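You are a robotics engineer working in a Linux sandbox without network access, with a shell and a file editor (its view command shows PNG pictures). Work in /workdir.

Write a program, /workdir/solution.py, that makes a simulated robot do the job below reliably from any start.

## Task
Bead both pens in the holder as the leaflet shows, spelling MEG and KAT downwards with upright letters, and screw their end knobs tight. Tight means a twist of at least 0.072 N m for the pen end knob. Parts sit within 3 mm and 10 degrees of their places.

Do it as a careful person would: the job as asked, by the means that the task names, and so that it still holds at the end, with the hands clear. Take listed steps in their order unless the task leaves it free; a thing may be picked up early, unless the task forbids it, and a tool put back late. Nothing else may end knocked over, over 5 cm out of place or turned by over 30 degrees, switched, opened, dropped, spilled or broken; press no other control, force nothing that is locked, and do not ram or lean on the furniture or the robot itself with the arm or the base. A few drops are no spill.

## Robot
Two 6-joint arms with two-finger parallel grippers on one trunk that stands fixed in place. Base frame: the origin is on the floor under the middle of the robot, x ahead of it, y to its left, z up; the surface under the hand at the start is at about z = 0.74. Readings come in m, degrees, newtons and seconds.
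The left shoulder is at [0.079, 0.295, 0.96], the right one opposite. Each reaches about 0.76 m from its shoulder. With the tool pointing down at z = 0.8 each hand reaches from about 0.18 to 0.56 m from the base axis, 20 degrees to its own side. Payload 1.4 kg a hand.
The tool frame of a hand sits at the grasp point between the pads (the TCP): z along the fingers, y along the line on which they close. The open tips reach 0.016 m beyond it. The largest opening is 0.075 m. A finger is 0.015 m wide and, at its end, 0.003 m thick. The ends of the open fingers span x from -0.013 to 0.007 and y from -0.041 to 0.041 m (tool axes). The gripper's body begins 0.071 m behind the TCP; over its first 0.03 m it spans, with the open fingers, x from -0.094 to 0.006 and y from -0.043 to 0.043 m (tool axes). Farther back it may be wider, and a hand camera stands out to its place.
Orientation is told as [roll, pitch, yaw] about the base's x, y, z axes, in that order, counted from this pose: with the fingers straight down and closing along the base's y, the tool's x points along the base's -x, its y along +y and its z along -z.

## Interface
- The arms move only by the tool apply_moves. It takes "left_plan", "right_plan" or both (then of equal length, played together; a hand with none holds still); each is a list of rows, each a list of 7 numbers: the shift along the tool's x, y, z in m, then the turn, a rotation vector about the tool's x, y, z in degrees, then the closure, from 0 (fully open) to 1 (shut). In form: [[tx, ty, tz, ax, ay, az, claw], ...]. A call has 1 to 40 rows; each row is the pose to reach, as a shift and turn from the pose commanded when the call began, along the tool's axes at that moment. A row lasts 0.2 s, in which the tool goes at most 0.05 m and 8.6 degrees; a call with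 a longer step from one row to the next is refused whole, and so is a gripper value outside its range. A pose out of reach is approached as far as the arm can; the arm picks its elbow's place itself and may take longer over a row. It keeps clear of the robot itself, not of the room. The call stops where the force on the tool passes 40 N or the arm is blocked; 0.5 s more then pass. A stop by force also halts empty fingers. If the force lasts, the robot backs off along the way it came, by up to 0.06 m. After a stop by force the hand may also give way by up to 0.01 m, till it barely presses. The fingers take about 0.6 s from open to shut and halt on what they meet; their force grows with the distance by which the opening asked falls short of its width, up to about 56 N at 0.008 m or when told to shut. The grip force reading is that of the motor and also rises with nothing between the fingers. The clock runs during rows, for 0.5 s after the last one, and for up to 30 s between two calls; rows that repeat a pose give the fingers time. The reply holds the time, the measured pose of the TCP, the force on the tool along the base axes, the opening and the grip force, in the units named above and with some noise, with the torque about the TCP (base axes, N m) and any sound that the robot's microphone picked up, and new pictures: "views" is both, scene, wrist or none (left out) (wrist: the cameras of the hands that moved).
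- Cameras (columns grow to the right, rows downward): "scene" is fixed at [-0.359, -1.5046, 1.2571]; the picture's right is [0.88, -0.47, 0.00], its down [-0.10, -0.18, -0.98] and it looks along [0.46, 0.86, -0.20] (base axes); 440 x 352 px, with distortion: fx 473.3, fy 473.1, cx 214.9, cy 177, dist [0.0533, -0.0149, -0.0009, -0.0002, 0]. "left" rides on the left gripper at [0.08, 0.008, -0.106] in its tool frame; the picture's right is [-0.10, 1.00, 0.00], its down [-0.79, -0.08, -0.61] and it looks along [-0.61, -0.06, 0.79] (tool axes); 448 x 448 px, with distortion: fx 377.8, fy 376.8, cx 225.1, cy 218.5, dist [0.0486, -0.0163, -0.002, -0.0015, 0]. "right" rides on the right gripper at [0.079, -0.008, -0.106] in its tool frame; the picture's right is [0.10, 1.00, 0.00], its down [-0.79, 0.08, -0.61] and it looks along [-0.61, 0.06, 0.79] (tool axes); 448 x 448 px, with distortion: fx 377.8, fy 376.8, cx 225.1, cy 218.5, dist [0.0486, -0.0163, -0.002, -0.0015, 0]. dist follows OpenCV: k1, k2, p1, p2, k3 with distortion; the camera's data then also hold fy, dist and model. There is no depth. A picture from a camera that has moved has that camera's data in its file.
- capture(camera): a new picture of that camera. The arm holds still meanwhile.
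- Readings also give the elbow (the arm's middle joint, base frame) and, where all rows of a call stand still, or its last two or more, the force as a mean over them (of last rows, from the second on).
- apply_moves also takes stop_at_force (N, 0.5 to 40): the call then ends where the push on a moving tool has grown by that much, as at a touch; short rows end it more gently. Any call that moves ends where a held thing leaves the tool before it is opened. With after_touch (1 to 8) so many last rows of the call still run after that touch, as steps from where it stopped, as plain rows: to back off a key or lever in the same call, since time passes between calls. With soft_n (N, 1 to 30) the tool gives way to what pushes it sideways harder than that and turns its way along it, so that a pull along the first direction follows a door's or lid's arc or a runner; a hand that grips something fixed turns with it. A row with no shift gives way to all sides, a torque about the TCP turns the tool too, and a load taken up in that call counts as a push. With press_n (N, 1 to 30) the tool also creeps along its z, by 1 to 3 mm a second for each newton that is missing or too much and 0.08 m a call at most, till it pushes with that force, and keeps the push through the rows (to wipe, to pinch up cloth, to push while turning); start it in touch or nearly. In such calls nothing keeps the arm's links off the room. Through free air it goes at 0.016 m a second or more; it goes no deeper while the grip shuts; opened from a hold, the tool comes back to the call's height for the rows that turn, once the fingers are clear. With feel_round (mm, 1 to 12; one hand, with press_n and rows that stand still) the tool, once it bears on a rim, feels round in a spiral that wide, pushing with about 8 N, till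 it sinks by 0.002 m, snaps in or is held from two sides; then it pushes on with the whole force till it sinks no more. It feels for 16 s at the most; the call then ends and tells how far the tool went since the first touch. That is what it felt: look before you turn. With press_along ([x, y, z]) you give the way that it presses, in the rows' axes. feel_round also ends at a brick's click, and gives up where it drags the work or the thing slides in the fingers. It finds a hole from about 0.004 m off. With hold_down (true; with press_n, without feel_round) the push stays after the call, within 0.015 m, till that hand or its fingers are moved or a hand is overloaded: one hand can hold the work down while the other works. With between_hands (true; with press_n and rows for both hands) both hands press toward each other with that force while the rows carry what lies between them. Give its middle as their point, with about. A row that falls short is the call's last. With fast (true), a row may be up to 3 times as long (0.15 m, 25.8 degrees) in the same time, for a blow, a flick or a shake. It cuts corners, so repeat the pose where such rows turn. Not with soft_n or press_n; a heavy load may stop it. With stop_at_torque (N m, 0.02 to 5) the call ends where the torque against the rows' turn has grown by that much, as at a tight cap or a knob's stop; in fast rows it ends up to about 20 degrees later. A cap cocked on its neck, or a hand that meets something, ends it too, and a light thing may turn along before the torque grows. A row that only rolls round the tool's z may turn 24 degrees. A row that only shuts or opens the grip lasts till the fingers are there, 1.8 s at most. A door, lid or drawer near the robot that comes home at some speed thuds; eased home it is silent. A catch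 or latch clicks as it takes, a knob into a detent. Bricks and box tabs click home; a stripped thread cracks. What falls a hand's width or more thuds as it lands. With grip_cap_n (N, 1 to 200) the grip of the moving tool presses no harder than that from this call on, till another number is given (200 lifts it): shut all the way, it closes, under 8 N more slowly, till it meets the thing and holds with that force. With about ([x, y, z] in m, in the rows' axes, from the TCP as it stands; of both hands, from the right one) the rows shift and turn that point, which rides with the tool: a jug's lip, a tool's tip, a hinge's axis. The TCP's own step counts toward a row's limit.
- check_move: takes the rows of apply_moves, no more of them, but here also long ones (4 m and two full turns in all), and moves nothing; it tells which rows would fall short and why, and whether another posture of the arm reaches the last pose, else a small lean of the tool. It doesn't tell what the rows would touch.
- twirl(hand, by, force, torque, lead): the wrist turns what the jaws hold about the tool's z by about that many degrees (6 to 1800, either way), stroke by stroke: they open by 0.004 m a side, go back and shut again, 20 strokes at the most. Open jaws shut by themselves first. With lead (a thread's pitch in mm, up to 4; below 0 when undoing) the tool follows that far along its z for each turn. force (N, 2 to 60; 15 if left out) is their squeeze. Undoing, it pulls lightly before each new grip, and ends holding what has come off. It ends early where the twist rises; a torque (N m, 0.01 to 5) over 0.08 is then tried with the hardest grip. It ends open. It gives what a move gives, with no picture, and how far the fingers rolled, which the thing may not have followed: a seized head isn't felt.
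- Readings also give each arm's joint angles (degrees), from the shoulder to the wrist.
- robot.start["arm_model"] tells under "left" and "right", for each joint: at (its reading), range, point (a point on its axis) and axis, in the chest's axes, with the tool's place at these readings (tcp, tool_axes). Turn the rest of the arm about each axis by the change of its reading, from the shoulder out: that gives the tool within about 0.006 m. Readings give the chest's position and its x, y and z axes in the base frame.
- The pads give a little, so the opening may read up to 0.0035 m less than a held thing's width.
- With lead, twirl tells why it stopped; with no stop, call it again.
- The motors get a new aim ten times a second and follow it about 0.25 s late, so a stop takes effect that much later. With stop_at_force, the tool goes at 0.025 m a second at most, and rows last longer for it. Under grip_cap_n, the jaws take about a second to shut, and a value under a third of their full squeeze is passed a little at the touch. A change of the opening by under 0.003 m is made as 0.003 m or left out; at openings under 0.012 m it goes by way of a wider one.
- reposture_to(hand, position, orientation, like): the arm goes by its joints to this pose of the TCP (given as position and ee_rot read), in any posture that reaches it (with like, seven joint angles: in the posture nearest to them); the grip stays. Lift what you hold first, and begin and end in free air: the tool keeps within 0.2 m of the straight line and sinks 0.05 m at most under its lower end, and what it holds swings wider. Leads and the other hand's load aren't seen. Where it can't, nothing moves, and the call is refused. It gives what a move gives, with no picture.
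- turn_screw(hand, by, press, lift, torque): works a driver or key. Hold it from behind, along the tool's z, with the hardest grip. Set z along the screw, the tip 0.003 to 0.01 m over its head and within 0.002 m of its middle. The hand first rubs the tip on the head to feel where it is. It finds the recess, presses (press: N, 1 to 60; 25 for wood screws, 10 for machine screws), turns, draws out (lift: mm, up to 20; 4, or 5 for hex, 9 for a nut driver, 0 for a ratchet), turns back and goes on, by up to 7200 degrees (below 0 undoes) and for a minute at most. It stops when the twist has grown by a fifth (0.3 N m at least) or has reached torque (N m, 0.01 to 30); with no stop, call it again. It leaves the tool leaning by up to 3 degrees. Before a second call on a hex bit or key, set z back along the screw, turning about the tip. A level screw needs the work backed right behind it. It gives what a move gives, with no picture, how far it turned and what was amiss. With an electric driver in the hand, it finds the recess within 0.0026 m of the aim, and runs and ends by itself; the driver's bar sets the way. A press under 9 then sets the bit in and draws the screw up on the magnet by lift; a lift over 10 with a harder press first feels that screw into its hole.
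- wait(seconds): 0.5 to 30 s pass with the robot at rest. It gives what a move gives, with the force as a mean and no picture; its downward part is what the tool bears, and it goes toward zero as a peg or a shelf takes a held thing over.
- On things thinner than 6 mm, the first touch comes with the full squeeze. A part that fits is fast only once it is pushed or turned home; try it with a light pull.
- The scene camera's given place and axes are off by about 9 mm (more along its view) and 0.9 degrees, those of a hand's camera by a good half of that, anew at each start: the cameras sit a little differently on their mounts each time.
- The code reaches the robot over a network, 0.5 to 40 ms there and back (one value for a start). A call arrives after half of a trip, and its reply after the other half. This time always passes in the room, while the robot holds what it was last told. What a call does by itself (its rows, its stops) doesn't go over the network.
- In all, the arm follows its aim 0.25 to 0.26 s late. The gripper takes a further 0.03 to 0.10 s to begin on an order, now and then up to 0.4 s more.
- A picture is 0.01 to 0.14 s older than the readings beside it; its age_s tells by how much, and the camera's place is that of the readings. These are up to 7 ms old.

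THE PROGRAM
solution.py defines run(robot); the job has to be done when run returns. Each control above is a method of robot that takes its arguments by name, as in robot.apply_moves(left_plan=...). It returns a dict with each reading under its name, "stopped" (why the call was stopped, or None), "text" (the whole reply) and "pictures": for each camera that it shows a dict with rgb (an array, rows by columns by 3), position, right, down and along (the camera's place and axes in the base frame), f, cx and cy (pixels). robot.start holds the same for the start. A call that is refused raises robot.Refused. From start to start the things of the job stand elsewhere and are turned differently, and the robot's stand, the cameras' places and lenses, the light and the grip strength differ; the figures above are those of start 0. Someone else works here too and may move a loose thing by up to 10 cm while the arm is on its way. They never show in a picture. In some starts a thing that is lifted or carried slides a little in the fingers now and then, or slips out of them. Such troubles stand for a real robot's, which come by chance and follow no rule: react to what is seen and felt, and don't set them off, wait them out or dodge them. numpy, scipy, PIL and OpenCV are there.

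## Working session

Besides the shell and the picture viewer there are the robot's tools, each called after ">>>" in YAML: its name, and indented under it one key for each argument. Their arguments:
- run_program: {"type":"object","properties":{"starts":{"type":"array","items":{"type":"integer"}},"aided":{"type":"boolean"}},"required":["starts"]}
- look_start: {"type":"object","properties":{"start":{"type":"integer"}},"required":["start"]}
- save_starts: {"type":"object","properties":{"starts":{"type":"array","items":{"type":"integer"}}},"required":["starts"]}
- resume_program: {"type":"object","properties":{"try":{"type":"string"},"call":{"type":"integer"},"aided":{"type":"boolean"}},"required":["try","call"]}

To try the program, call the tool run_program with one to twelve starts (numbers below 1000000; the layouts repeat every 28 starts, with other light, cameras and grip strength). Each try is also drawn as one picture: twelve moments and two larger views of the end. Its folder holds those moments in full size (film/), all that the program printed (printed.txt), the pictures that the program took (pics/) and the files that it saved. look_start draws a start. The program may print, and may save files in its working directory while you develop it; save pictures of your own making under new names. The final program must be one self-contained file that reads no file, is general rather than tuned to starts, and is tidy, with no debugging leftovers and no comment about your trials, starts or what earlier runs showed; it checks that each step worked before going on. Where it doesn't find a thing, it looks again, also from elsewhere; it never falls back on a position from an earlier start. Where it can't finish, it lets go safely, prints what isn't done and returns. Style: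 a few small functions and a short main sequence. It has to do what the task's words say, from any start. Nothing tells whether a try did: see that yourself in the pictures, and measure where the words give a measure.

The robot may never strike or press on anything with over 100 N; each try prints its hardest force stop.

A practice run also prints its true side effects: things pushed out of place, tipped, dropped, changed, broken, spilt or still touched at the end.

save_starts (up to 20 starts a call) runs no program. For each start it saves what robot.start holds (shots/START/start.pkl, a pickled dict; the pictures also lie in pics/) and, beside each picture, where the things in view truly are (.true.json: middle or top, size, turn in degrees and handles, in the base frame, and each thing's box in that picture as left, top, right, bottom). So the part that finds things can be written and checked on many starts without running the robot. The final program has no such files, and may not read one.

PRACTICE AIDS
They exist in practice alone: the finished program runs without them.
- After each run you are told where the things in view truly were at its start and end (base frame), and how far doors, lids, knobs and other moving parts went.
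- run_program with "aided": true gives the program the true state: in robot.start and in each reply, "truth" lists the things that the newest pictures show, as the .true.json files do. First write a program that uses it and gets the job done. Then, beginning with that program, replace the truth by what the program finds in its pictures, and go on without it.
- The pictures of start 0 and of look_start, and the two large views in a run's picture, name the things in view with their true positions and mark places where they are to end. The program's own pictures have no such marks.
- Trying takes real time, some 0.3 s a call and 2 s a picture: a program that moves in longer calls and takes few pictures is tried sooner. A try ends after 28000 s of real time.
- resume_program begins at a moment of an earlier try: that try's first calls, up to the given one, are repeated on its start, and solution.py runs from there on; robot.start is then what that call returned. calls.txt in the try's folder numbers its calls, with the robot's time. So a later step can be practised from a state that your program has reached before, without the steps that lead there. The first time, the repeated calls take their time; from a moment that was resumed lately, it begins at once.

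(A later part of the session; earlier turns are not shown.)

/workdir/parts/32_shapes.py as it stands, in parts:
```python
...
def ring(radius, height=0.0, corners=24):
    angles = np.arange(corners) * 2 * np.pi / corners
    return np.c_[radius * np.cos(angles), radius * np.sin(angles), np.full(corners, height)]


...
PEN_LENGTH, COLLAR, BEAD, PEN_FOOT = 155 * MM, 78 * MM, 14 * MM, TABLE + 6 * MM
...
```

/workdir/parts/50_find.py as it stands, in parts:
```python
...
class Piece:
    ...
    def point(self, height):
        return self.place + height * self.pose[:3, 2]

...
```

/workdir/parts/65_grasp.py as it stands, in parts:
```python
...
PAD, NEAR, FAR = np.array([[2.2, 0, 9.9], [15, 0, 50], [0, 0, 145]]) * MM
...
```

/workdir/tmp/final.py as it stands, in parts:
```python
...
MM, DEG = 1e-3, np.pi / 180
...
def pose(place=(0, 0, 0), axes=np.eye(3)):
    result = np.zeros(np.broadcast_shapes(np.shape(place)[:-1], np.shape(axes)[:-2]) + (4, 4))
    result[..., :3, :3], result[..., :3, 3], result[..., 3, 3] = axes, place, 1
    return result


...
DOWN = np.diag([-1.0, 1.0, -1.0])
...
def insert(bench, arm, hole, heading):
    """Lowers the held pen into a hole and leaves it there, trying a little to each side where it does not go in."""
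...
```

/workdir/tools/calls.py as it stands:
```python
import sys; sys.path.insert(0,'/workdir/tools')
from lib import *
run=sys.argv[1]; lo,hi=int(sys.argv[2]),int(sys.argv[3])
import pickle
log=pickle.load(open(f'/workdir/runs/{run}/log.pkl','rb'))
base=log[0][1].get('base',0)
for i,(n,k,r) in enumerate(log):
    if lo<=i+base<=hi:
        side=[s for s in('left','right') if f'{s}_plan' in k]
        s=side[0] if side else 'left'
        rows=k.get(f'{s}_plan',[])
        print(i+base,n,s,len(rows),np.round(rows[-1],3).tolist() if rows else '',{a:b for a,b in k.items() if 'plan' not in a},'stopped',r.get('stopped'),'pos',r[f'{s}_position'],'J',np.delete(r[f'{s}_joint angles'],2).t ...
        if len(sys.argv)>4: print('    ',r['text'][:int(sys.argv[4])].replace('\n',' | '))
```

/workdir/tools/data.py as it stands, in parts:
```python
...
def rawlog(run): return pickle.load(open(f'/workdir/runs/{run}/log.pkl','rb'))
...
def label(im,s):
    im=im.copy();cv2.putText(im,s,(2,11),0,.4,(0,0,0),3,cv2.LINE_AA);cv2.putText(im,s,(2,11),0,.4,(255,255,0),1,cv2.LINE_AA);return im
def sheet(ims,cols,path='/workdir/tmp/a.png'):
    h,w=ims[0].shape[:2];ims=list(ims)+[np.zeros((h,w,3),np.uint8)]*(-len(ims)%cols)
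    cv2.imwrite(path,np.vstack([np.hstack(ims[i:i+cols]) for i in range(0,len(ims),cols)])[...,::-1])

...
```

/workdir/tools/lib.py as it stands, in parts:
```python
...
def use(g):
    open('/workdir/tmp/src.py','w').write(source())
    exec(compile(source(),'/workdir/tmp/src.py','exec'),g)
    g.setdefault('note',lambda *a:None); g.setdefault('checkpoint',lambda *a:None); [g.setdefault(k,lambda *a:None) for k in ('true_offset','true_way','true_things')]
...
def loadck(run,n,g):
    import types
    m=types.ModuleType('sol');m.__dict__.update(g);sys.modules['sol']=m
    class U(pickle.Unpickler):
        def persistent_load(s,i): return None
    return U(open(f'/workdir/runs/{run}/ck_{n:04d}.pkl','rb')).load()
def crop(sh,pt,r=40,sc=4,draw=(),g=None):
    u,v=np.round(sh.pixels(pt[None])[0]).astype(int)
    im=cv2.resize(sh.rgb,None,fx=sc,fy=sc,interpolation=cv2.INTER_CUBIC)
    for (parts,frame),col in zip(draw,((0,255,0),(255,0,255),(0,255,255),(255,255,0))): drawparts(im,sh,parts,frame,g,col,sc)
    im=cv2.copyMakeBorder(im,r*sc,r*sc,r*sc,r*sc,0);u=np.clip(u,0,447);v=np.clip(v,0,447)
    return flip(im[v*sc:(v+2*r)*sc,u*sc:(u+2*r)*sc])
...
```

View /workdir/runs/034_start162/film.png

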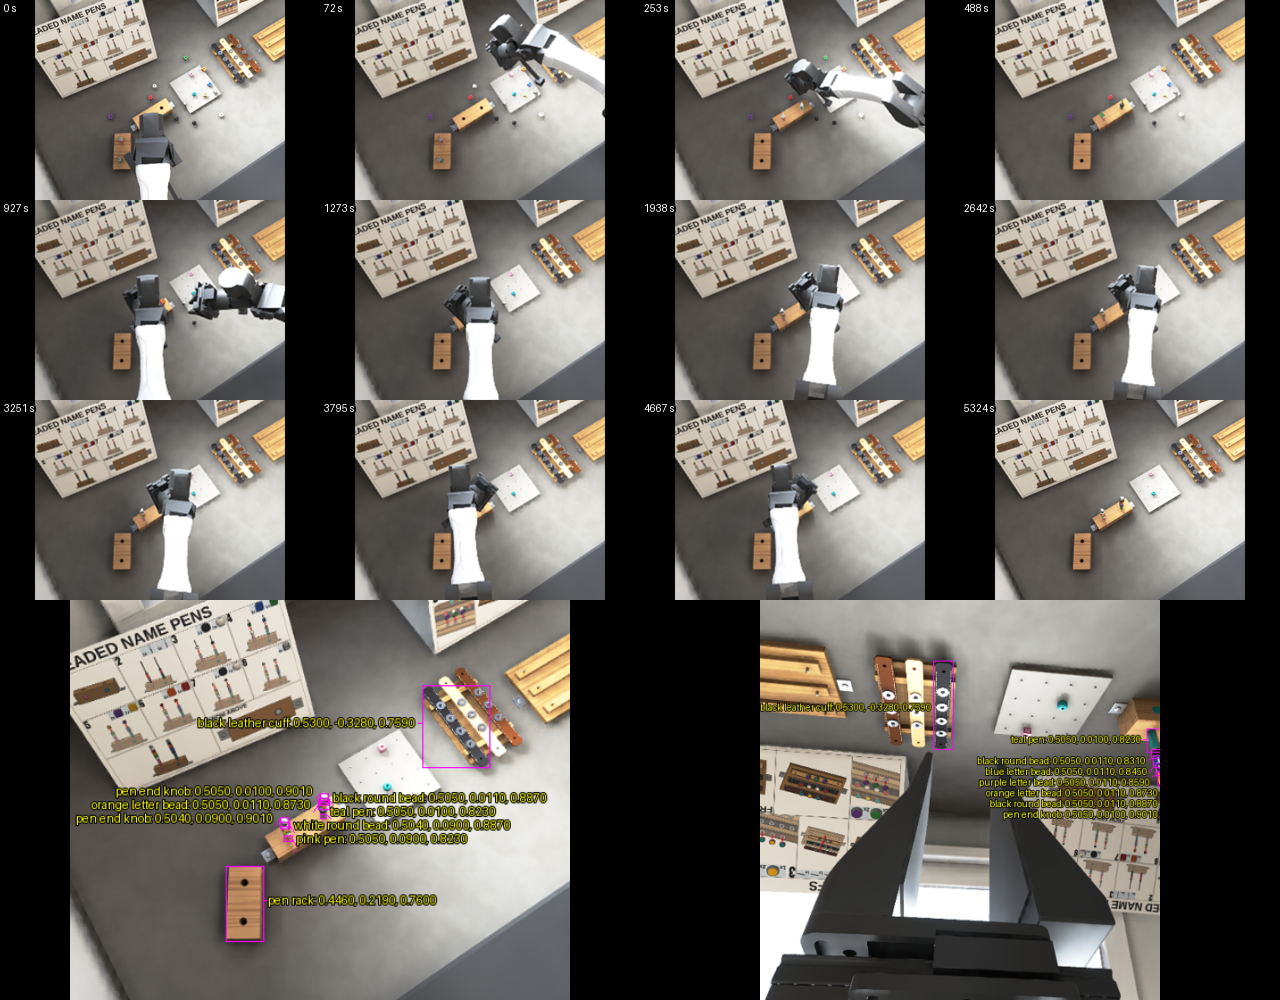

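```bash
cd /workdir && cat > tools/t120.py <<'EOF'
import sys,re; sys.path.insert(0,'/workdir/tools')
from data import *
use(globals())
for run in sys.argv[1:]:
    run,_,lim=run.partition(':')
    log=rawlog(run);n=0
    for l in open(f'/workdir/runs/{run}/notes.txt'):
        m=re.match(r'\[(\d+)\] twist (\d+) (-?[\d.]+)',l)
        if not m: continue
        n+=1
        if lim and n>int(lim): break
        c=int(m[1]);s='left' if 'left_plan' in log[c][1] else 'right'
        R=[log[i][2] for i in range(c-7,c+1)]
        F=np.mean([r[s+'_force'] for r in R],0);M=np.mean([r[s+'_moment'] for r in R],0)
        ax=Rotation.from_euler('xyz',R[-1][s+'_ee_rot'],degrees=True).as_matrix()@DOWN
        lever=ax@PAD
        if m[2]=='0': F0,M0,p0=F,M,np.array(R[-1][s+'_position']);print(run,s,'free',F.round(1),M.round(2),'J',np.delete(R[-1][s+'_joint angles'],2).round(),'tilt',round(np.arccos(-ax[2,2])/DEG));continue
        dF,dM=F-F0,M-M0
        print('   dF',dF.round(1),'dM',dM.round(2),'at knob',(dM-np.cross(lever,dF))[2].round(3),'dp',((R[-1][s+'_position']-p0)*1e3).round(1),'grip',R[-1][s+'_grasp_force'])
EOF
python tools/t120.py 034_start162:30 034_start157 034_start147 034_start155 | cut -c1-150
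```

```text
034_start162 left free [ 3.  -1.9  0.2] [0.02 0.02 0.03] J [ 28.  27.  93.  24. 104.  18.] tilt 39
   dF [-0.8  0.   1.4] dM [0.01 0.01 0.14] at knob 0.141 dp [1.1 1.1 1.2] grip 57.8
   dF [-5.   2.6 -0.1] dM [-0.06 -0.12  0.13] at knob 0.123 dp [-0.2  0.9  1.2] grip 57.9
   dF [-0.7  0.4  0.4] dM [-0.04 -0.04  0.14] at knob 0.136 dp [0.8 0.2 1.9] grip 57.9
034_start162 left free [-0.1 -0.6  0.2] [0.02 0.01 0.04] J [ 37.  36.  79.  28. 104.  18.] tilt 39
   dF [-2.9  2.8 -0.3] dM [ 0.01 -0.02  0.02] at knob 0.014 dp [-0.1  0.7  0.3] grip 58.4
   dF [ 1.1 -0.4  0.7] dM [ 0.08 -0.01  0.02] at knob 0.019 dp [0.5 2.5 0.3] grip 57.9
   dF [-1.   1.8 -2.4] dM [-0.02 -0.05  0.03] at knob 0.027 dp [-0.8  2.   0.6] grip 57.4
   dF [ 2.  -0.5 -0.3] dM [-0.04 -0.03  0.09] at knob 0.091 dp [-0.4  1.7  0.6] grip 58.2
   dF [0.2 1.  0.4] dM [-0.03 -0.03  0.07] at knob 0.062 dp [ 0.3  1.7 -0.2] grip 58.4
   dF [-0.6  2.  -2.1] dM [-0.08 -0.05  0.07] at knob 0.064 dp [-0.1  1.7  0.5] grip 58.1
   dF [-2.4  3.  -0.3] dM [-0.1  -0.1   0.08] at knob 0.07 dp [0.6 1.3 0.8] grip 58.1
   dF [ 2.9 -1.   0.1] dM [-0.01  0.    0.07] at knob 0.076 dp [ 0.2  1.5 -0.4] grip 58.2
   dF [0.3 0.9 0.7] dM [-0.05 -0.09  0.08] at knob 0.078 dp [2.4 1.1 1.6] grip 58.2
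   dF [ 2.6 -0.4 -0.4] dM [-0.05 -0.04  0.08] at knob 0.082 dp [-0.6  2.   0.1] grip 58.0
   dF [ 2.8 -1.5 -0.8] dM [-0.02 -0.02  0.08] at knob 0.087 dp [0.4 2.4 0.2] grip 58.2
   dF [ 2.7 -1.4  0.1] dM [-0.03  0.    0.07] at knob 0.075 dp [0.4 2.4 0.4] grip 58.1
   dF [ 1.9 -0.8  2.4] dM [-0.01  0.04  0.08] at knob 0.081 dp [1.4 1.8 1. ] grip 58.4
   dF [ 1.8 -0.8  0.5] dM [-0.03 -0.01  0.09] at knob 0.096 dp [-0.3  1.7 -0.1] grip 57.7
   dF [ 2.4 -1.   1.2] dM [-0.02 -0.01  0.09] at knob 0.092 dp [0.7 1.5 1.3] grip 57.7
034_start162 left free [ 1.8 -2.2 -0.4] [0.02 0.01 0.02] J [ 36.  36.  79.  29. 104.  17.] tilt 39
034_start162 left free [ 0.9 -1.   0.2] [0.02 0.01 0.03] J [ 36.  34.  82.  27. 104.  17.] tilt 39
   dF [-1.   0.8 -1. ] dM [-0.08 -0.05  0.05] at knob 0.045 dp [ 1.2 -2.2  1.3] grip 58.1
   dF [ 2.3 -1.8  0.8] dM [ 0.01 -0.    0.05] at knob 0.056 dp [ 2.2 -2.5  1.6] grip 57.5
   dF [ 3.5 -2.6 -1.6] dM [-0.03  0.01  0.06] at knob 0.063 dp [ 1.1 -2.8  0.4] grip 57.7
   dF [ 3.2 -2.6  0.1] dM [-0.   -0.01  0.04] at knob 0.044 dp [ 1.4 -2.2  1. ] grip 58.6
   dF [-2.7  2.1 -0.2] dM [-0.07 -0.06  0.06] at knob 0.057 dp [ 1.7 -2.9  2. ] grip 58.1
   dF [ 3.1 -2.2 -0.3] dM [-0.    0.04  0.08] at knob 0.092 dp [ 0.7 -2.3  0.3] grip 58.6
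   dF [ 1.9 -1.6  0.1] dM [-0.09 -0.06  0.08] at knob 0.084 dp [ 1.7 -2.7  1.5] grip 58.2
   dF [ 3.2 -2.5 -0.3] dM [-0.05  0.    0.06] at knob 0.071 dp [ 2.  -2.2  1.1] grip 57.9
034_start157 left free [ 2.4 -2.3  0.2] [0.02 0.02 0.05] J [ 31.  24.  96.  21. 109.  24.] tilt 43
   dF [-1.1  1.  -1.7] dM [-0.06 -0.1   0.09] at knob 0.085 dp [1.  0.7 1.4] grip 54.8
   dF [0.1 0.  0.3] dM [-0.01 -0.05  0.1 ] at knob 0.097 dp [2.2 1.5 1.4] grip 55.1
   dF [-0.8  0.8 -0.3] dM [-0.04 -0.06  0.11] at knob 0.106 dp [1.1 0.7 1.4] grip 55.3
034_start157 left free [ 2.4 -2.7  0.2] [0.02 0.02 0.03] J [ 39.  32.  83.  25. 109.  24.] tilt 43
   dF [-0.8  1.   1.3] dM [-0.06 -0.02  0.11] at knob 0.102 dp [-0.1  1.1 -1.2] grip 55.1
   dF [ 0.1  0.7 -0.2] dM [-0.11 -0.02  0.08] at knob 0.075 dp [ 0.   0.6 -0.6] grip 54.9
   dF [0.2 0.6 1. ] dM [-0.06 -0.03  0.09] at knob 0.089 dp [ 0.8  1.1 -0.4] grip 55.3
   dF [-0.6  0.7  1.8] dM [-0.05 -0.04  0.09] at knob 0.087 dp [ 0.3  0.6 -0.5] grip 54.8
   dF [-0.2  0.6  1.4] dM [-0.17 -0.02  0.1 ] at knob 0.092 dp [-1.1  0.8 -1.2] grip 54.9
   dF [-0.4  0.9  1.4] dM [-0.12 -0.03  0.07] at knob 0.069 dp [ 0.4  1.3 -0.1] grip 55.1
   dF [-1.7  1.3  3.6] dM [-0.1  -0.03  0.06] at knob 0.055 dp [ 0.3  0.5 -1.1] grip 55.2
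   dF [0.3 0.2 0.1] dM [-0.01  0.01  0.01] at knob 0.012 dp [-0.6  1.4 -2.9] grip 55.0
   dF [-4.3  3.9 -0.3] dM [-0.06 -0.1   0.16] at knob 0.149 dp [ 0.6  1.7 -0.8] grip 55.5
   dF [-1.2  0.9  0.3] dM [ 0.01 -0.04  0.15] at knob 0.148 dp [ 0.7  1.8 -0.8] grip 55.6
   dF [0.4 0.2 0.6] dM [0.04 0.   0.15] at knob 0.15 dp [ 0.7  2.  -1.3] grip 54.6
   dF [ 0.1  0.4 -0.2] dM [-0.04 -0.04  0.17] at knob 0.168 dp [ 0.8  0.4 -0.2] grip 54.7
034_start147 left free [ 2.6 -1.2 -0.1] [0.02 0.01 0.02] J [ 18.  22. 100.  24. 107.  18.] tilt 37
   dF [-1.1  0.2  0.9] dM [-0.01  0.02  0.1 ] at knob 0.102 dp [0.5 0.  0.1] grip 59.4
   dF [-1.  -0.6  1.5] dM [-0.    0.04  0.08] at knob 0.082 dp [1.1 0.4 0.1] grip 60.6
   dF [-1.6  0.3  0.4] dM [-0.01 -0.03  0.08] at knob 0.08 dp [ 0.3 -0.3 -0.4] grip 60.3
   dF [-0.8 -0.2  0.8] dM [-0.02 -0.05  0.16] at knob 0.16 dp [1.3 0.5 0. ] grip 60.0
   dF [ 1.1 -0.7 -0. ] dM [0.07 0.07 0.16] at knob 0.162 dp [-0.2  0.5 -0.5] grip 59.7
   dF [-4.9  1.9  0.3] dM [ 0.01 -0.1   0.16] at knob 0.146 dp [ 1.2  0.1 -0.1] grip 60.3
034_start147 left free [ 2.2 -1.7  0.2] [0.01 0.01 0.03] J [ 27.  27.  92.  26. 106.  17.] tilt 37
   dF [-0.9  0.6  0.6] dM [-0.02 -0.01  0.1 ] at knob 0.099 dp [0.3 1.  1.6] grip 60.3
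   dF [ 0.3 -0.2  0.9] dM [ 0.02 -0.03  0.08] at knob 0.085 dp [0.4 2.6 2.3] grip 59.8
   dF [-0.2  0.2  0.6] dM [ 0.02 -0.01  0.08] at knob 0.079 dp [0.6 1.8 2.5] grip 59.8
   dF [-4.6  2.7 -0.2] dM [-0.06 -0.1   0.13] at knob 0.121 dp [0.6 2.3 2. ] grip 60.5
   dF [-1.3  0.5  2.7] dM [-0.07  0.04  0.17] at knob 0.165 dp [0.9 2.  1.6] grip 60.0
   dF [-4.6  2.2 -0.3] dM [-0.04 -0.1   0.17] at knob 0.159 dp [-0.9  1.6  1.3] grip 59.8
034_start155 left free [ 2.2 -1.2  0.2] [0.02 0.02 0.03] J [ 17.  18. 106.  18. 103.  18.] tilt 41
   dF [-4.7  1.7 -0.5] dM [-0.07 -0.11  0.16] at knob 0.146 dp [0.8 1.1 1.7] grip 49.9
   dF [ 0.7 -0.6 -0.4] dM [0.04 0.06 0.15] at knob 0.152 dp [-0.7  1.4  0.7] grip 50.2
   dF [-0.2 -0.2  1.1] dM [0.01 0.02 0.13] at knob 0.136 dp [0.3 0.3 1.9] grip 50.3
034_start155 left free [ 0.6 -0.7 -0.4] [ 0.02 -0.    0.04] J [ 27.  23.  98.  20. 103.  19.] tilt 41
   dF [ 0.1 -0.3  2.5] dM [-0.01  0.01  0.15] at knob 0.147 dp [-0.9  3.6  0.7] grip 49.6
   dF [-0.2  0.1  3.5] dM [-0.    0.02  0.12] at knob 0.116 dp [-0.7  3.5 -0.6] grip 49.9
   dF [-1.8  0.8  3.7] dM [-0.05 -0.01  0.16] at knob 0.158 dp [-2.5  2.9  0. ] grip 50.1
```

```bash
cd /workdir && cat > tools/t121.py <<'EOF'
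import sys; sys.path.insert(0,'/workdir/tools')
from data import *
use(globals())
ims=[]
for a in sys.argv[1:]:
    run,c=a.split(':');shots,pen,seen=loadck(run,int(c),globals())
    ims+=[label(crop(s,seen.point(.125),75,2,[([ring(2*MM)],pose(seen.point(PEN_LENGTH+1.5*MM)))],globals()),a[9:]) for s in shots]
sheet(ims,6)
EOF
python tools/t121.py 034_start162:731 034_start162:1068 034_start162:1534 034_start162:1610 034_start162:2920; python tools/calls.py 034_start162 1600 1603 300 | cut -c1-420; python tools/calls.py 034_start167 874 875 300 | cut -c1-420
```

```text
1600 apply_moves left 1 [0.0, 0.0, 0.0, 0.0, 0.0, 0.0, 1.0] {'grip_cap_n': 18} stopped None pos [0.507, 0.0096, 0.9089] J [38.9, 43.6, 64.6, 44.9, 118.8, 41.7] F [2.0, -0.9, 0.3] w 0.0133
     t: 2545.3 | left_position: [0.507, 0.0096, 0.9089] | left_ee_rot: [1.4, -38.7, 9.4] | left_force: [2.0, -0.9, 0.3] | left_mean force: [-0.79, 1.06, -0.31] | left_moment: [0.0, 0.0, 0.0] | left_grip_width: 0.0133 | left_grasp_force: 15.2 | left_joint angles: [38.9, 43.6, 0.0, 64.6, 44.9, 118.8, 41.7] | left_elbow: [0.
1601 apply_moves left 15 [-0.005, 0.004, 0.003, 58.035, -1.852, 68.963, 1.0] {} stopped stopped in row 15 (left hand): the held thing left the tool; the commanded pose is now the measured one pos [0.5134, 0.0079, 0.9152] J [26.1, 42.9, 65.5, 42.5, 57.9, -43.8] F [1.1, -1.2, 0.3] w 0.0
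     t: 2549.0 | left_position: [0.5134, 0.0079, 0.9152] | left_ee_rot: [0.1, -42.2, -78.6] | left_force: [1.1, -1.2, 0.3] | left_moment: [-0.03, 0.0, -0.01] | left_grip_width: 0.0 | left_grasp_force: 31.6 | left_joint angles: [26.1, 42.9, 0.0, 65.5, 42.5, 57.9, -43.8] | left_elbow: [0.2391, 0.212, 1.153] | right_position
1602 apply_moves left 1 [0.0, 0.0, 0.0, 0.0, 0.0, 0.0, 0.627] {'grip_cap_n': 200} stopped None pos [0.5137, 0.0081, 0.9147] J [26.3, 42.9, 65.5, 42.4, 58.5, -43.7] F [1.7, -1.2, 1.0] w 0.0279
     t: 2549.9 | left_position: [0.5137, 0.0081, 0.9147] | left_ee_rot: [0.4, -41.9, -78.5] | left_force: [1.7, -1.2, 1.0] | left_mean force: [1.5, -0.72, 0.96] | left_moment: [-0.02, -0.04, -0.01] | left_grip_width: 0.0279 | left_grasp_force: 0.1 | left_joint angles: [26.3, 42.9, 0.0, 65.5, 42.4, 58.5, -43.7] | left_elbo
1603 apply_moves left 4 [-0.017, -0.0, -0.019, -0.003, -0.003, -0.001, 0.627] {} stopped None pos [0.5125, 0.0099, 0.9372] J [26.1, 42.6, 60.7, 48.0, 58.5, -43.8] F [-6.5, 1.0, -1.8] w 0.0279
     t: 2551.2 | left_position: [0.5125, 0.0099, 0.9372] | left_ee_rot: [0.0, -41.6, -78.1] | left_force: [-6.5, 1.0, -1.8] | left_moment: [-0.04, -0.07, 0.02] | left_grip_width: 0.0279 | left_grasp_force: 0.0 | left_joint angles: [26.1, 42.6, 0.0, 60.7, 48.0, 58.5, -43.8] | left_elbow: [0.238, 0.2121, 1.154] | right_posi
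874 apply_moves left 15 [-0.007, 0.003, 0.004, 57.558, -3.43, 69.541, 1.0] {} stopped stopped in row 15 (left hand): the held thing left the tool; the commanded pose is now the measured one pos [0.5118, 0.0343, 0.9213] J [23.4, 37.8, 73.3, 39.3, 56.5, -47.3] F [-0.6, 0.1, 0.1] w 0.0
     t: 1477.1 | left_position: [0.5118, 0.0343, 0.9213] | left_ee_rot: [3.0, -43.5, -80.9] | left_force: [-0.6, 0.1, 0.1] | left_moment: [-0.05, -0.04, -0.04] | left_grip_width: 0.0 | left_grasp_force: 0.1 | left_joint angles: [23.4, 37.8, 0.0, 73.3, 39.3, 56.5, -47.3] | left_elbow: [0.2269, 0.228, 1.1691] | right_positi
875 apply_moves left 1 [0.0, 0.0, 0.0, 0.0, 0.0, 0.0, 0.627] {'grip_cap_n': 200} stopped None pos [0.5113, 0.0352, 0.9198] J [23.4, 37.7, 73.6, 39.2, 56.8, -47.2] F [-3.8, 1.6, -1.9] w 0.0281
     t: 1478.0 | left_position: [0.5113, 0.0352, 0.9198] | left_ee_rot: [2.9, -43.1, -80.6] | left_force: [-3.8, 1.6, -1.9] | left_mean force: [-0.79, 0.16, -0.68] | left_moment: [-0.06, -0.07, -0.02] | left_grip_width: 0.0281 | left_grasp_force: 0.1 | left_joint angles: [23.4, 37.7, 0.0, 73.6, 39.2, 56.8, -47.2] | left_e
```

View /workdir/tmp/a.png

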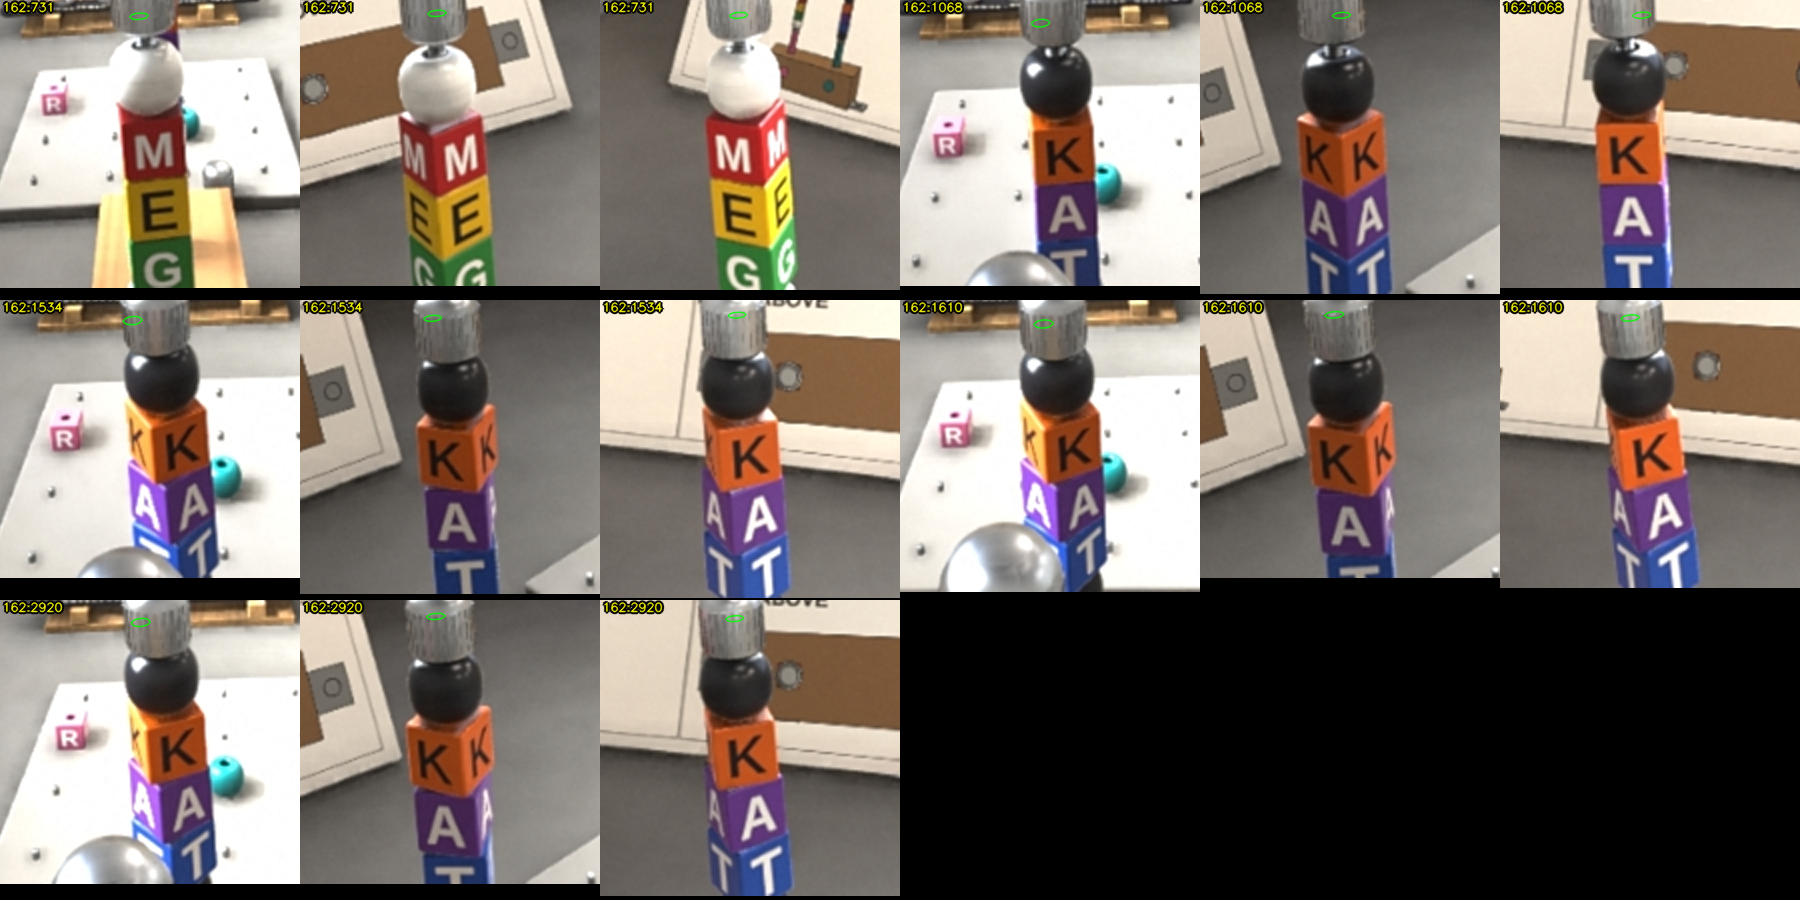

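```bash
cd /workdir; cat parts/80_knob.py; cat parts/90_main.py
```

```text
# ---------------------------------------------------------------- the knobs

# Long strokes with a light grip run a knob down, and slip once it is home. Short ones with the hardest grip tighten
# it; they end before the pen could skip in its socket.
STROKE, SHORT_STROKE, WIND_UP, PEN_PLAY = np.array([90, 24, 12, 5]) * DEG
TIGHT = 0.095


def best_swing(bench, arm, knob, pen):
    """The cost, the first heading and the tilt of the best clockwise stroke about a knob."""
    headings, choices = bearing(arm, knob.place) + np.arange(120, -121, -5) * DEG, []
    count = round(STROKE / (5 * DEG)) + 1
    for tilt in np.arange(30, 56, 5) * DEG:
        tools = tool_at(knob.place, aim(headings, np.full(len(headings), tilt)))
        costs = hindrance(bench, arm, tools, pen, 8 * MM * unit(knob.place - arm.base))
        costs += 0.1 * (headings - bearing(arm, knob.place)) ** 2 + abs(tilt - 40 * DEG)
        choices += [(costs[k:k + count].mean(), headings[k], tilt) for k in range(len(headings) - count + 1)]
    return min(choices)


def measure(bench, arm, pen):
    """A beaded pen, as an arm sees it from three sides."""
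    shots = look_round(bench, arm, pen.point(pen.seat - 2 * BEAD), 1.5 * NEAR, 45 * DEG)
    seen = pen.spotted(shots, np.diag([2, 2, 1.5]) * MM, (DEG, DEG, 0))
    note('measure', arm.name, ((seen.tip - pen.tip) / MM).round(1), round(seen.clarity, 2), 'true', true_offset(seen))
    checkpoint((shots, pen, seen), 'measure')
    if seen.clarity < 0.15:
        raise Trouble(f"the {pen.name} pen is not seen in the holder")
    return seen


class Winder:
    """A hand that turns the knob on a pen stroke by stroke, swinging about it; its angles count clockwise."""

    def __init__(self, bench, pen):
        knob = pen.seated("knob", len(pen.beads))
        park(bench)
        self.arm = min(bench.arms, key=lambda arm: best_swing(bench, arm, knob, pen)[0])
        _, self.heading, self.tilt = best_swing(bench, self.arm, knob, pen)
        self.middle = measure(bench, self.arm, pen).point(PEN_LENGTH + 1.5 * MM)
        self.arm.claw, self.angle = 1 - GAPE / OPENING, 0.0
        travel(bench, self.arm, raised(self.tool_at(0.0), 20 * MM), but=pen)

    def tool_at(self, angles):
        return tool_at(self.middle, aim(self.heading - angles, self.tilt + 0 * angles))

    def swing(self, angle, pace=1.0):
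        if self.arm.follow(self.arm.motors_for(self.tool_at(np.linspace(self.angle, angle, 100))), pace):
            raise Trouble("the hand was stopped while turning the knob")
        self.angle = angle

    def grip(self, force):
        """Opens, goes back to the start and shuts with a force, if any; returns whether there is a knob in the fingers."""
        self.arm.open_to(GAPE)
        self.swing(0.0)
        self.arm.settle(self.tool_at(0.0), within=MM)
        if force:
            self.arm.open_to(0, grip_cap_n=force)
        note('  grip', force, self.arm.read('grip_width'))
        return 10 * MM < self.arm.read("grip_width") < 16 * MM

    def twist(self, force):
        """Makes a short stroke and eases off again; returns the torque that was read at its end."""
        self.grip(force)
        self.swing(SHORT_STROKE, 0.4)
        torque = np.mean([self.arm.feel("moment")[2] for _ in range(8)])
        note('twist', force, round(torque, 3), true_look(self.arm, self.middle))
        self.swing(SHORT_STROKE - WIND_UP, 0.4)
        note('  eased', true_look(self.arm, self.middle))
        return torque


def tighten(bench, pen):
    """Screws the knob on a pen down till it resists; returns whether there is one."""
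    hand = Winder(bench, pen)
    try:
        friction = hand.twist(0)
        for strokes in (26, 3, 3, 4, 6):
            for _ in range(strokes):
                if not hand.grip(LIGHT_GRIP):
                    return False
                hand.swing(STROKE)
            if np.mean([hand.twist(HARDEST_GRIP) for _ in range(3)]) - friction > TIGHT:
                hand.swing(hand.angle - PEN_PLAY, 0.4)
                note('  centred', true_look(hand.arm, hand.middle))
                return True
        raise Trouble(f"the knob on the {pen.name} pen does not get tight")
    finally:
        release(hand.arm, 25 * MM * Z)


def screw_on(bench, name):
    pen = bench.pens[name]
    persist(bench, lambda: thread(bench, pen, "knob"), lambda: tighten(bench, pen))


def pinch_cubes(bench, pen, turned):
    """Shuts the pads on a pen's three cubes, at an angle to the holder; returns how wide they then are."""
    def tool_for(seen):
        return tool_at(seen.point(COLLAR + 1.6 * BEAD), aim(bench.heading + turned, 50 * DEG))

    back = -35 * MM * bench.holder[:3, 0]
    arm = min(bench.arms, key=lambda arm: hindrance(bench, arm, tool_for(pen)[None], pen, back)[0])
    tool, arm.claw = tool_for(measure(bench, arm, pen)), 1 - GAPE / OPENING
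    travel(bench, arm, pose(back) @ tool)
    arm.settle(tool)
    for force in (GENTLE_GRIP, HARDEST_GRIP):
        arm.open_to(0, rows=3, grip_cap_n=force)
        note('  pinch', force, arm.read('grip_width'), true_look(arm, pen.place))
    width = arm.read("grip_width")
    release(arm, back)
    note('  pinched', true_look(arm, pen.place))
    return width


def square_cubes(bench, name):
    """Lines the letters up with the holder; a cube that stands corner first shows by its width, and is first pinched askew."""
    pen, askew = bench.pens[name], cycle((-20 * DEG, 20 * DEG))
    persist(bench, lambda: pinch_cubes(bench, pen, next(askew)),
            lambda: abs(pinch_cubes(bench, pen, 0) - BEAD) < 2 * MM, check_first=True)


# ---------------------------------------------------------------- the job

def prepare(bench):
    """Takes stock of the bench, from other places each time that fails."""
    for attempt in range(ATTEMPTS):
        try:
            return take_stock(bench, attempt * 5 * DEG)
        except Trouble as trouble:
            note('TROUBLE', trouble)
            print(f"Looking again, as {trouble}.")
    raise Trouble("the things for the job were not found")


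def leaflet_steps(bench):
    """What is to be done, in order: the words for it, the function and the pen."""
    nearest_first = sorted(NAMES, key=lambda name: bench.pens[name].place @ bench.holder[:3, 0] if name in bench.pens else np.inf)
    return ([(f"the {name} pen into the holder", seat_pen, name) for name in nearest_first]
            + [(f"the {beads[k]} bead onto the {name} pen", add_bead, name) for k in range(5) for name, beads in NAMES.items()]
            + [(f"a knob tight onto the {name} pen", screw_on, name) for name in NAMES]
            + [(f"the letters on the {name} pen square", square_cubes, name) for name in NAMES])


def work(bench, steps):
    """Does the steps, and strikes each off the list once it is done."""
    while steps:
        note('STEP', steps[0][0]); checkpoint((bench, len(steps)), 'step')
        _, step, name = steps[0]
        step(bench, name)
        steps.pop(0)
    note('FINISHED'); checkpoint((bench, 0), 'step'); final_report(bench)


def tidy_up(bench):
    """Leaves both hands empty and clear of the work."""
    for _ in range(ATTEMPTS):
        try:
            return let_go(bench)
        except Trouble as trouble:
            print(f"Drawing back again, as {trouble}.")


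def run(robot):
    bench = Bench(robot)
    steps = leaflet_steps(bench)
    try:
        prepare(bench)
        steps = leaflet_steps(bench)
        work(bench, steps)
    except Exception as trouble:
        note('GIVING UP', _tb.format_exc())
        print(f"Stopping, as {trouble}. Not done: {'; '.join(words for words, _, _ in steps)}.")
    if bench.board is not None:
        tidy_up(bench)
```

```bash
cd /workdir; cat parts/70_pens.py; cat parts/00_head.py; ls; ls tools | tail -30
```

```text
# ---------------------------------------------------------------- putting things in their places

def lower(arm, tool):
    """Goes straight down to a pose unless something bars the way; returns the height that is left."""
    for _ in range(2):
        stopped = arm.line(tool, stop_at_force=12)
        note('lower', (difference(tool, arm.tool)[:3] / MM).round(1), arm.read('force'), bool(stopped))
        if not stopped:
            break
    return arm.tool[2, 3] - tool[2, 3]


def holding_up(arm, point, heading):
    """The tool pose that holds a piece upright with its lower end at a point."""
    return tool_at(point, aim(heading, lean_of(arm.held, arm.held.pose[:3, :3])), arm.held.mouth)


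def insert(bench, arm, hole, heading):
    """Lowers the held pen into a hole and leaves it there, trying a little to each side where it does not go in."""
    travel(bench, arm, holding_up(arm, hole + 15 * MM * Z, heading))
    for x, y, twist in ((0, 0, 0), (-4, 0, 6), (4, 0, -6), (0, -4, 15), (0, 4, -15), (0, 0, 30)):
        check_hold(arm)
        over = holding_up(arm, hole + np.array([x, y, 6]) * MM, heading + twist * DEG)
        arm.settle(over, within=MM)
        if lower(arm, raised(over, PEN_FOOT - hole[2] - 6 * MM)) < 18 * MM:
            bench.remember(arm.held.carried(arm.tool))
            return release(arm, approach_to(arm.held, arm.tool) + 10 * MM * Z)
        arm.line(raised(over, 5 * MM))
    raise Trouble(f"the {arm.held.name} pen does not go into its hole")


def inspect(bench, place):
    """Two shots of a place on the holder, by the hand that is nearest."""
    arm = min(bench.arms, key=lambda arm: np.linalg.norm(arm.tool[:3, 3] - place))
    return look_round(bench, arm, place, 1.5 * NEAR, 45 * DEG, count=2)


def stands_in_holder(bench, pen):
    shots = inspect(bench, pen.point(COLLAR + BEAD))
    seen = pen.spotted(shots, np.diag([2, 2, 6]) * MM, (DEG, DEG, 0))
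    note('stands', pen.name, ((seen.place - pen.place) / MM).round(1), round(seen.clarity, 2), 'true', true_offset(pen))
    checkpoint((shots, pen, seen), 'stands')
    return seen.clarity > 0.35 and seen.place[2] - pen.place[2] < 5 * MM


def persist(bench, step, done, check_first=False):
    """Makes attempts at a step until it is seen to be done."""
    for attempt in range(ATTEMPTS):
        try:
            let_go(bench)
            if (attempt or check_first) and done():
                return
            step()
            if done():
                return
            note('NOT SEATED')
        except Trouble as trouble:
            note('TROUBLE', trouble)
            print(f"Trying again, as {trouble}.")
    raise Trouble("a step failed again and again")


def seat_pen(bench, name):
    socket = bench.sockets[name]
    pen = Pen(name, pose((*socket[:2], PEN_FOOT), bench.holder[:3, :3]))
    persist(bench, lambda: insert(bench, fetch(bench, name, socket), socket, bench.heading), lambda: stands_in_holder(bench, pen))
    bench.remember(pen)


"""Beads the two name pens as the leaflet shows and screws their end knobs tight.

Lengths are in metres and angles in radians. A pose is a 4 x 4 matrix in the base frame.
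"""
from copy import copy
from dataclasses import dataclass, field, replace
from functools import cached_property
from itertools import combinations, cycle, product

import cv2
import numpy as np
from scipy.linalg import block_diag
from scipy.optimize import least_squares
from scipy.spatial.distance import cdist
from scipy.spatial.transform import Rotation

MM, DEG = 1e-3, np.pi / 180
X, Y, Z = np.eye(3)
TABLE = 0.74
# The leaflet: the beads of each pen from the bottom up, which spell MEG and KAT from the top down.
NAMES = {"pink": ("white", "green", "yellow", "red", "white"), "teal": ("black", "blue", "purple", "orange", "black")}
ATTEMPTS = 6


class Trouble(Exception):
    """A step that could not be done."""


__pycache__
parts
pics
runs
shots
solution.py
start0
tmp
tools
t72.py
t73.py
t74.py
t75.py
t76.py
t77.py
t78.py
t8.py
t80.py
t81.py
t82.py
t83.py
t84.py
t85.py
t86.py
t87.py
t88.py
t89.py
t9.py
t90.py
t91.py
t92.py
t93.py
t94.py
t95.py
t96.py
t97.py
t98.py
t99.py
texts.py
```

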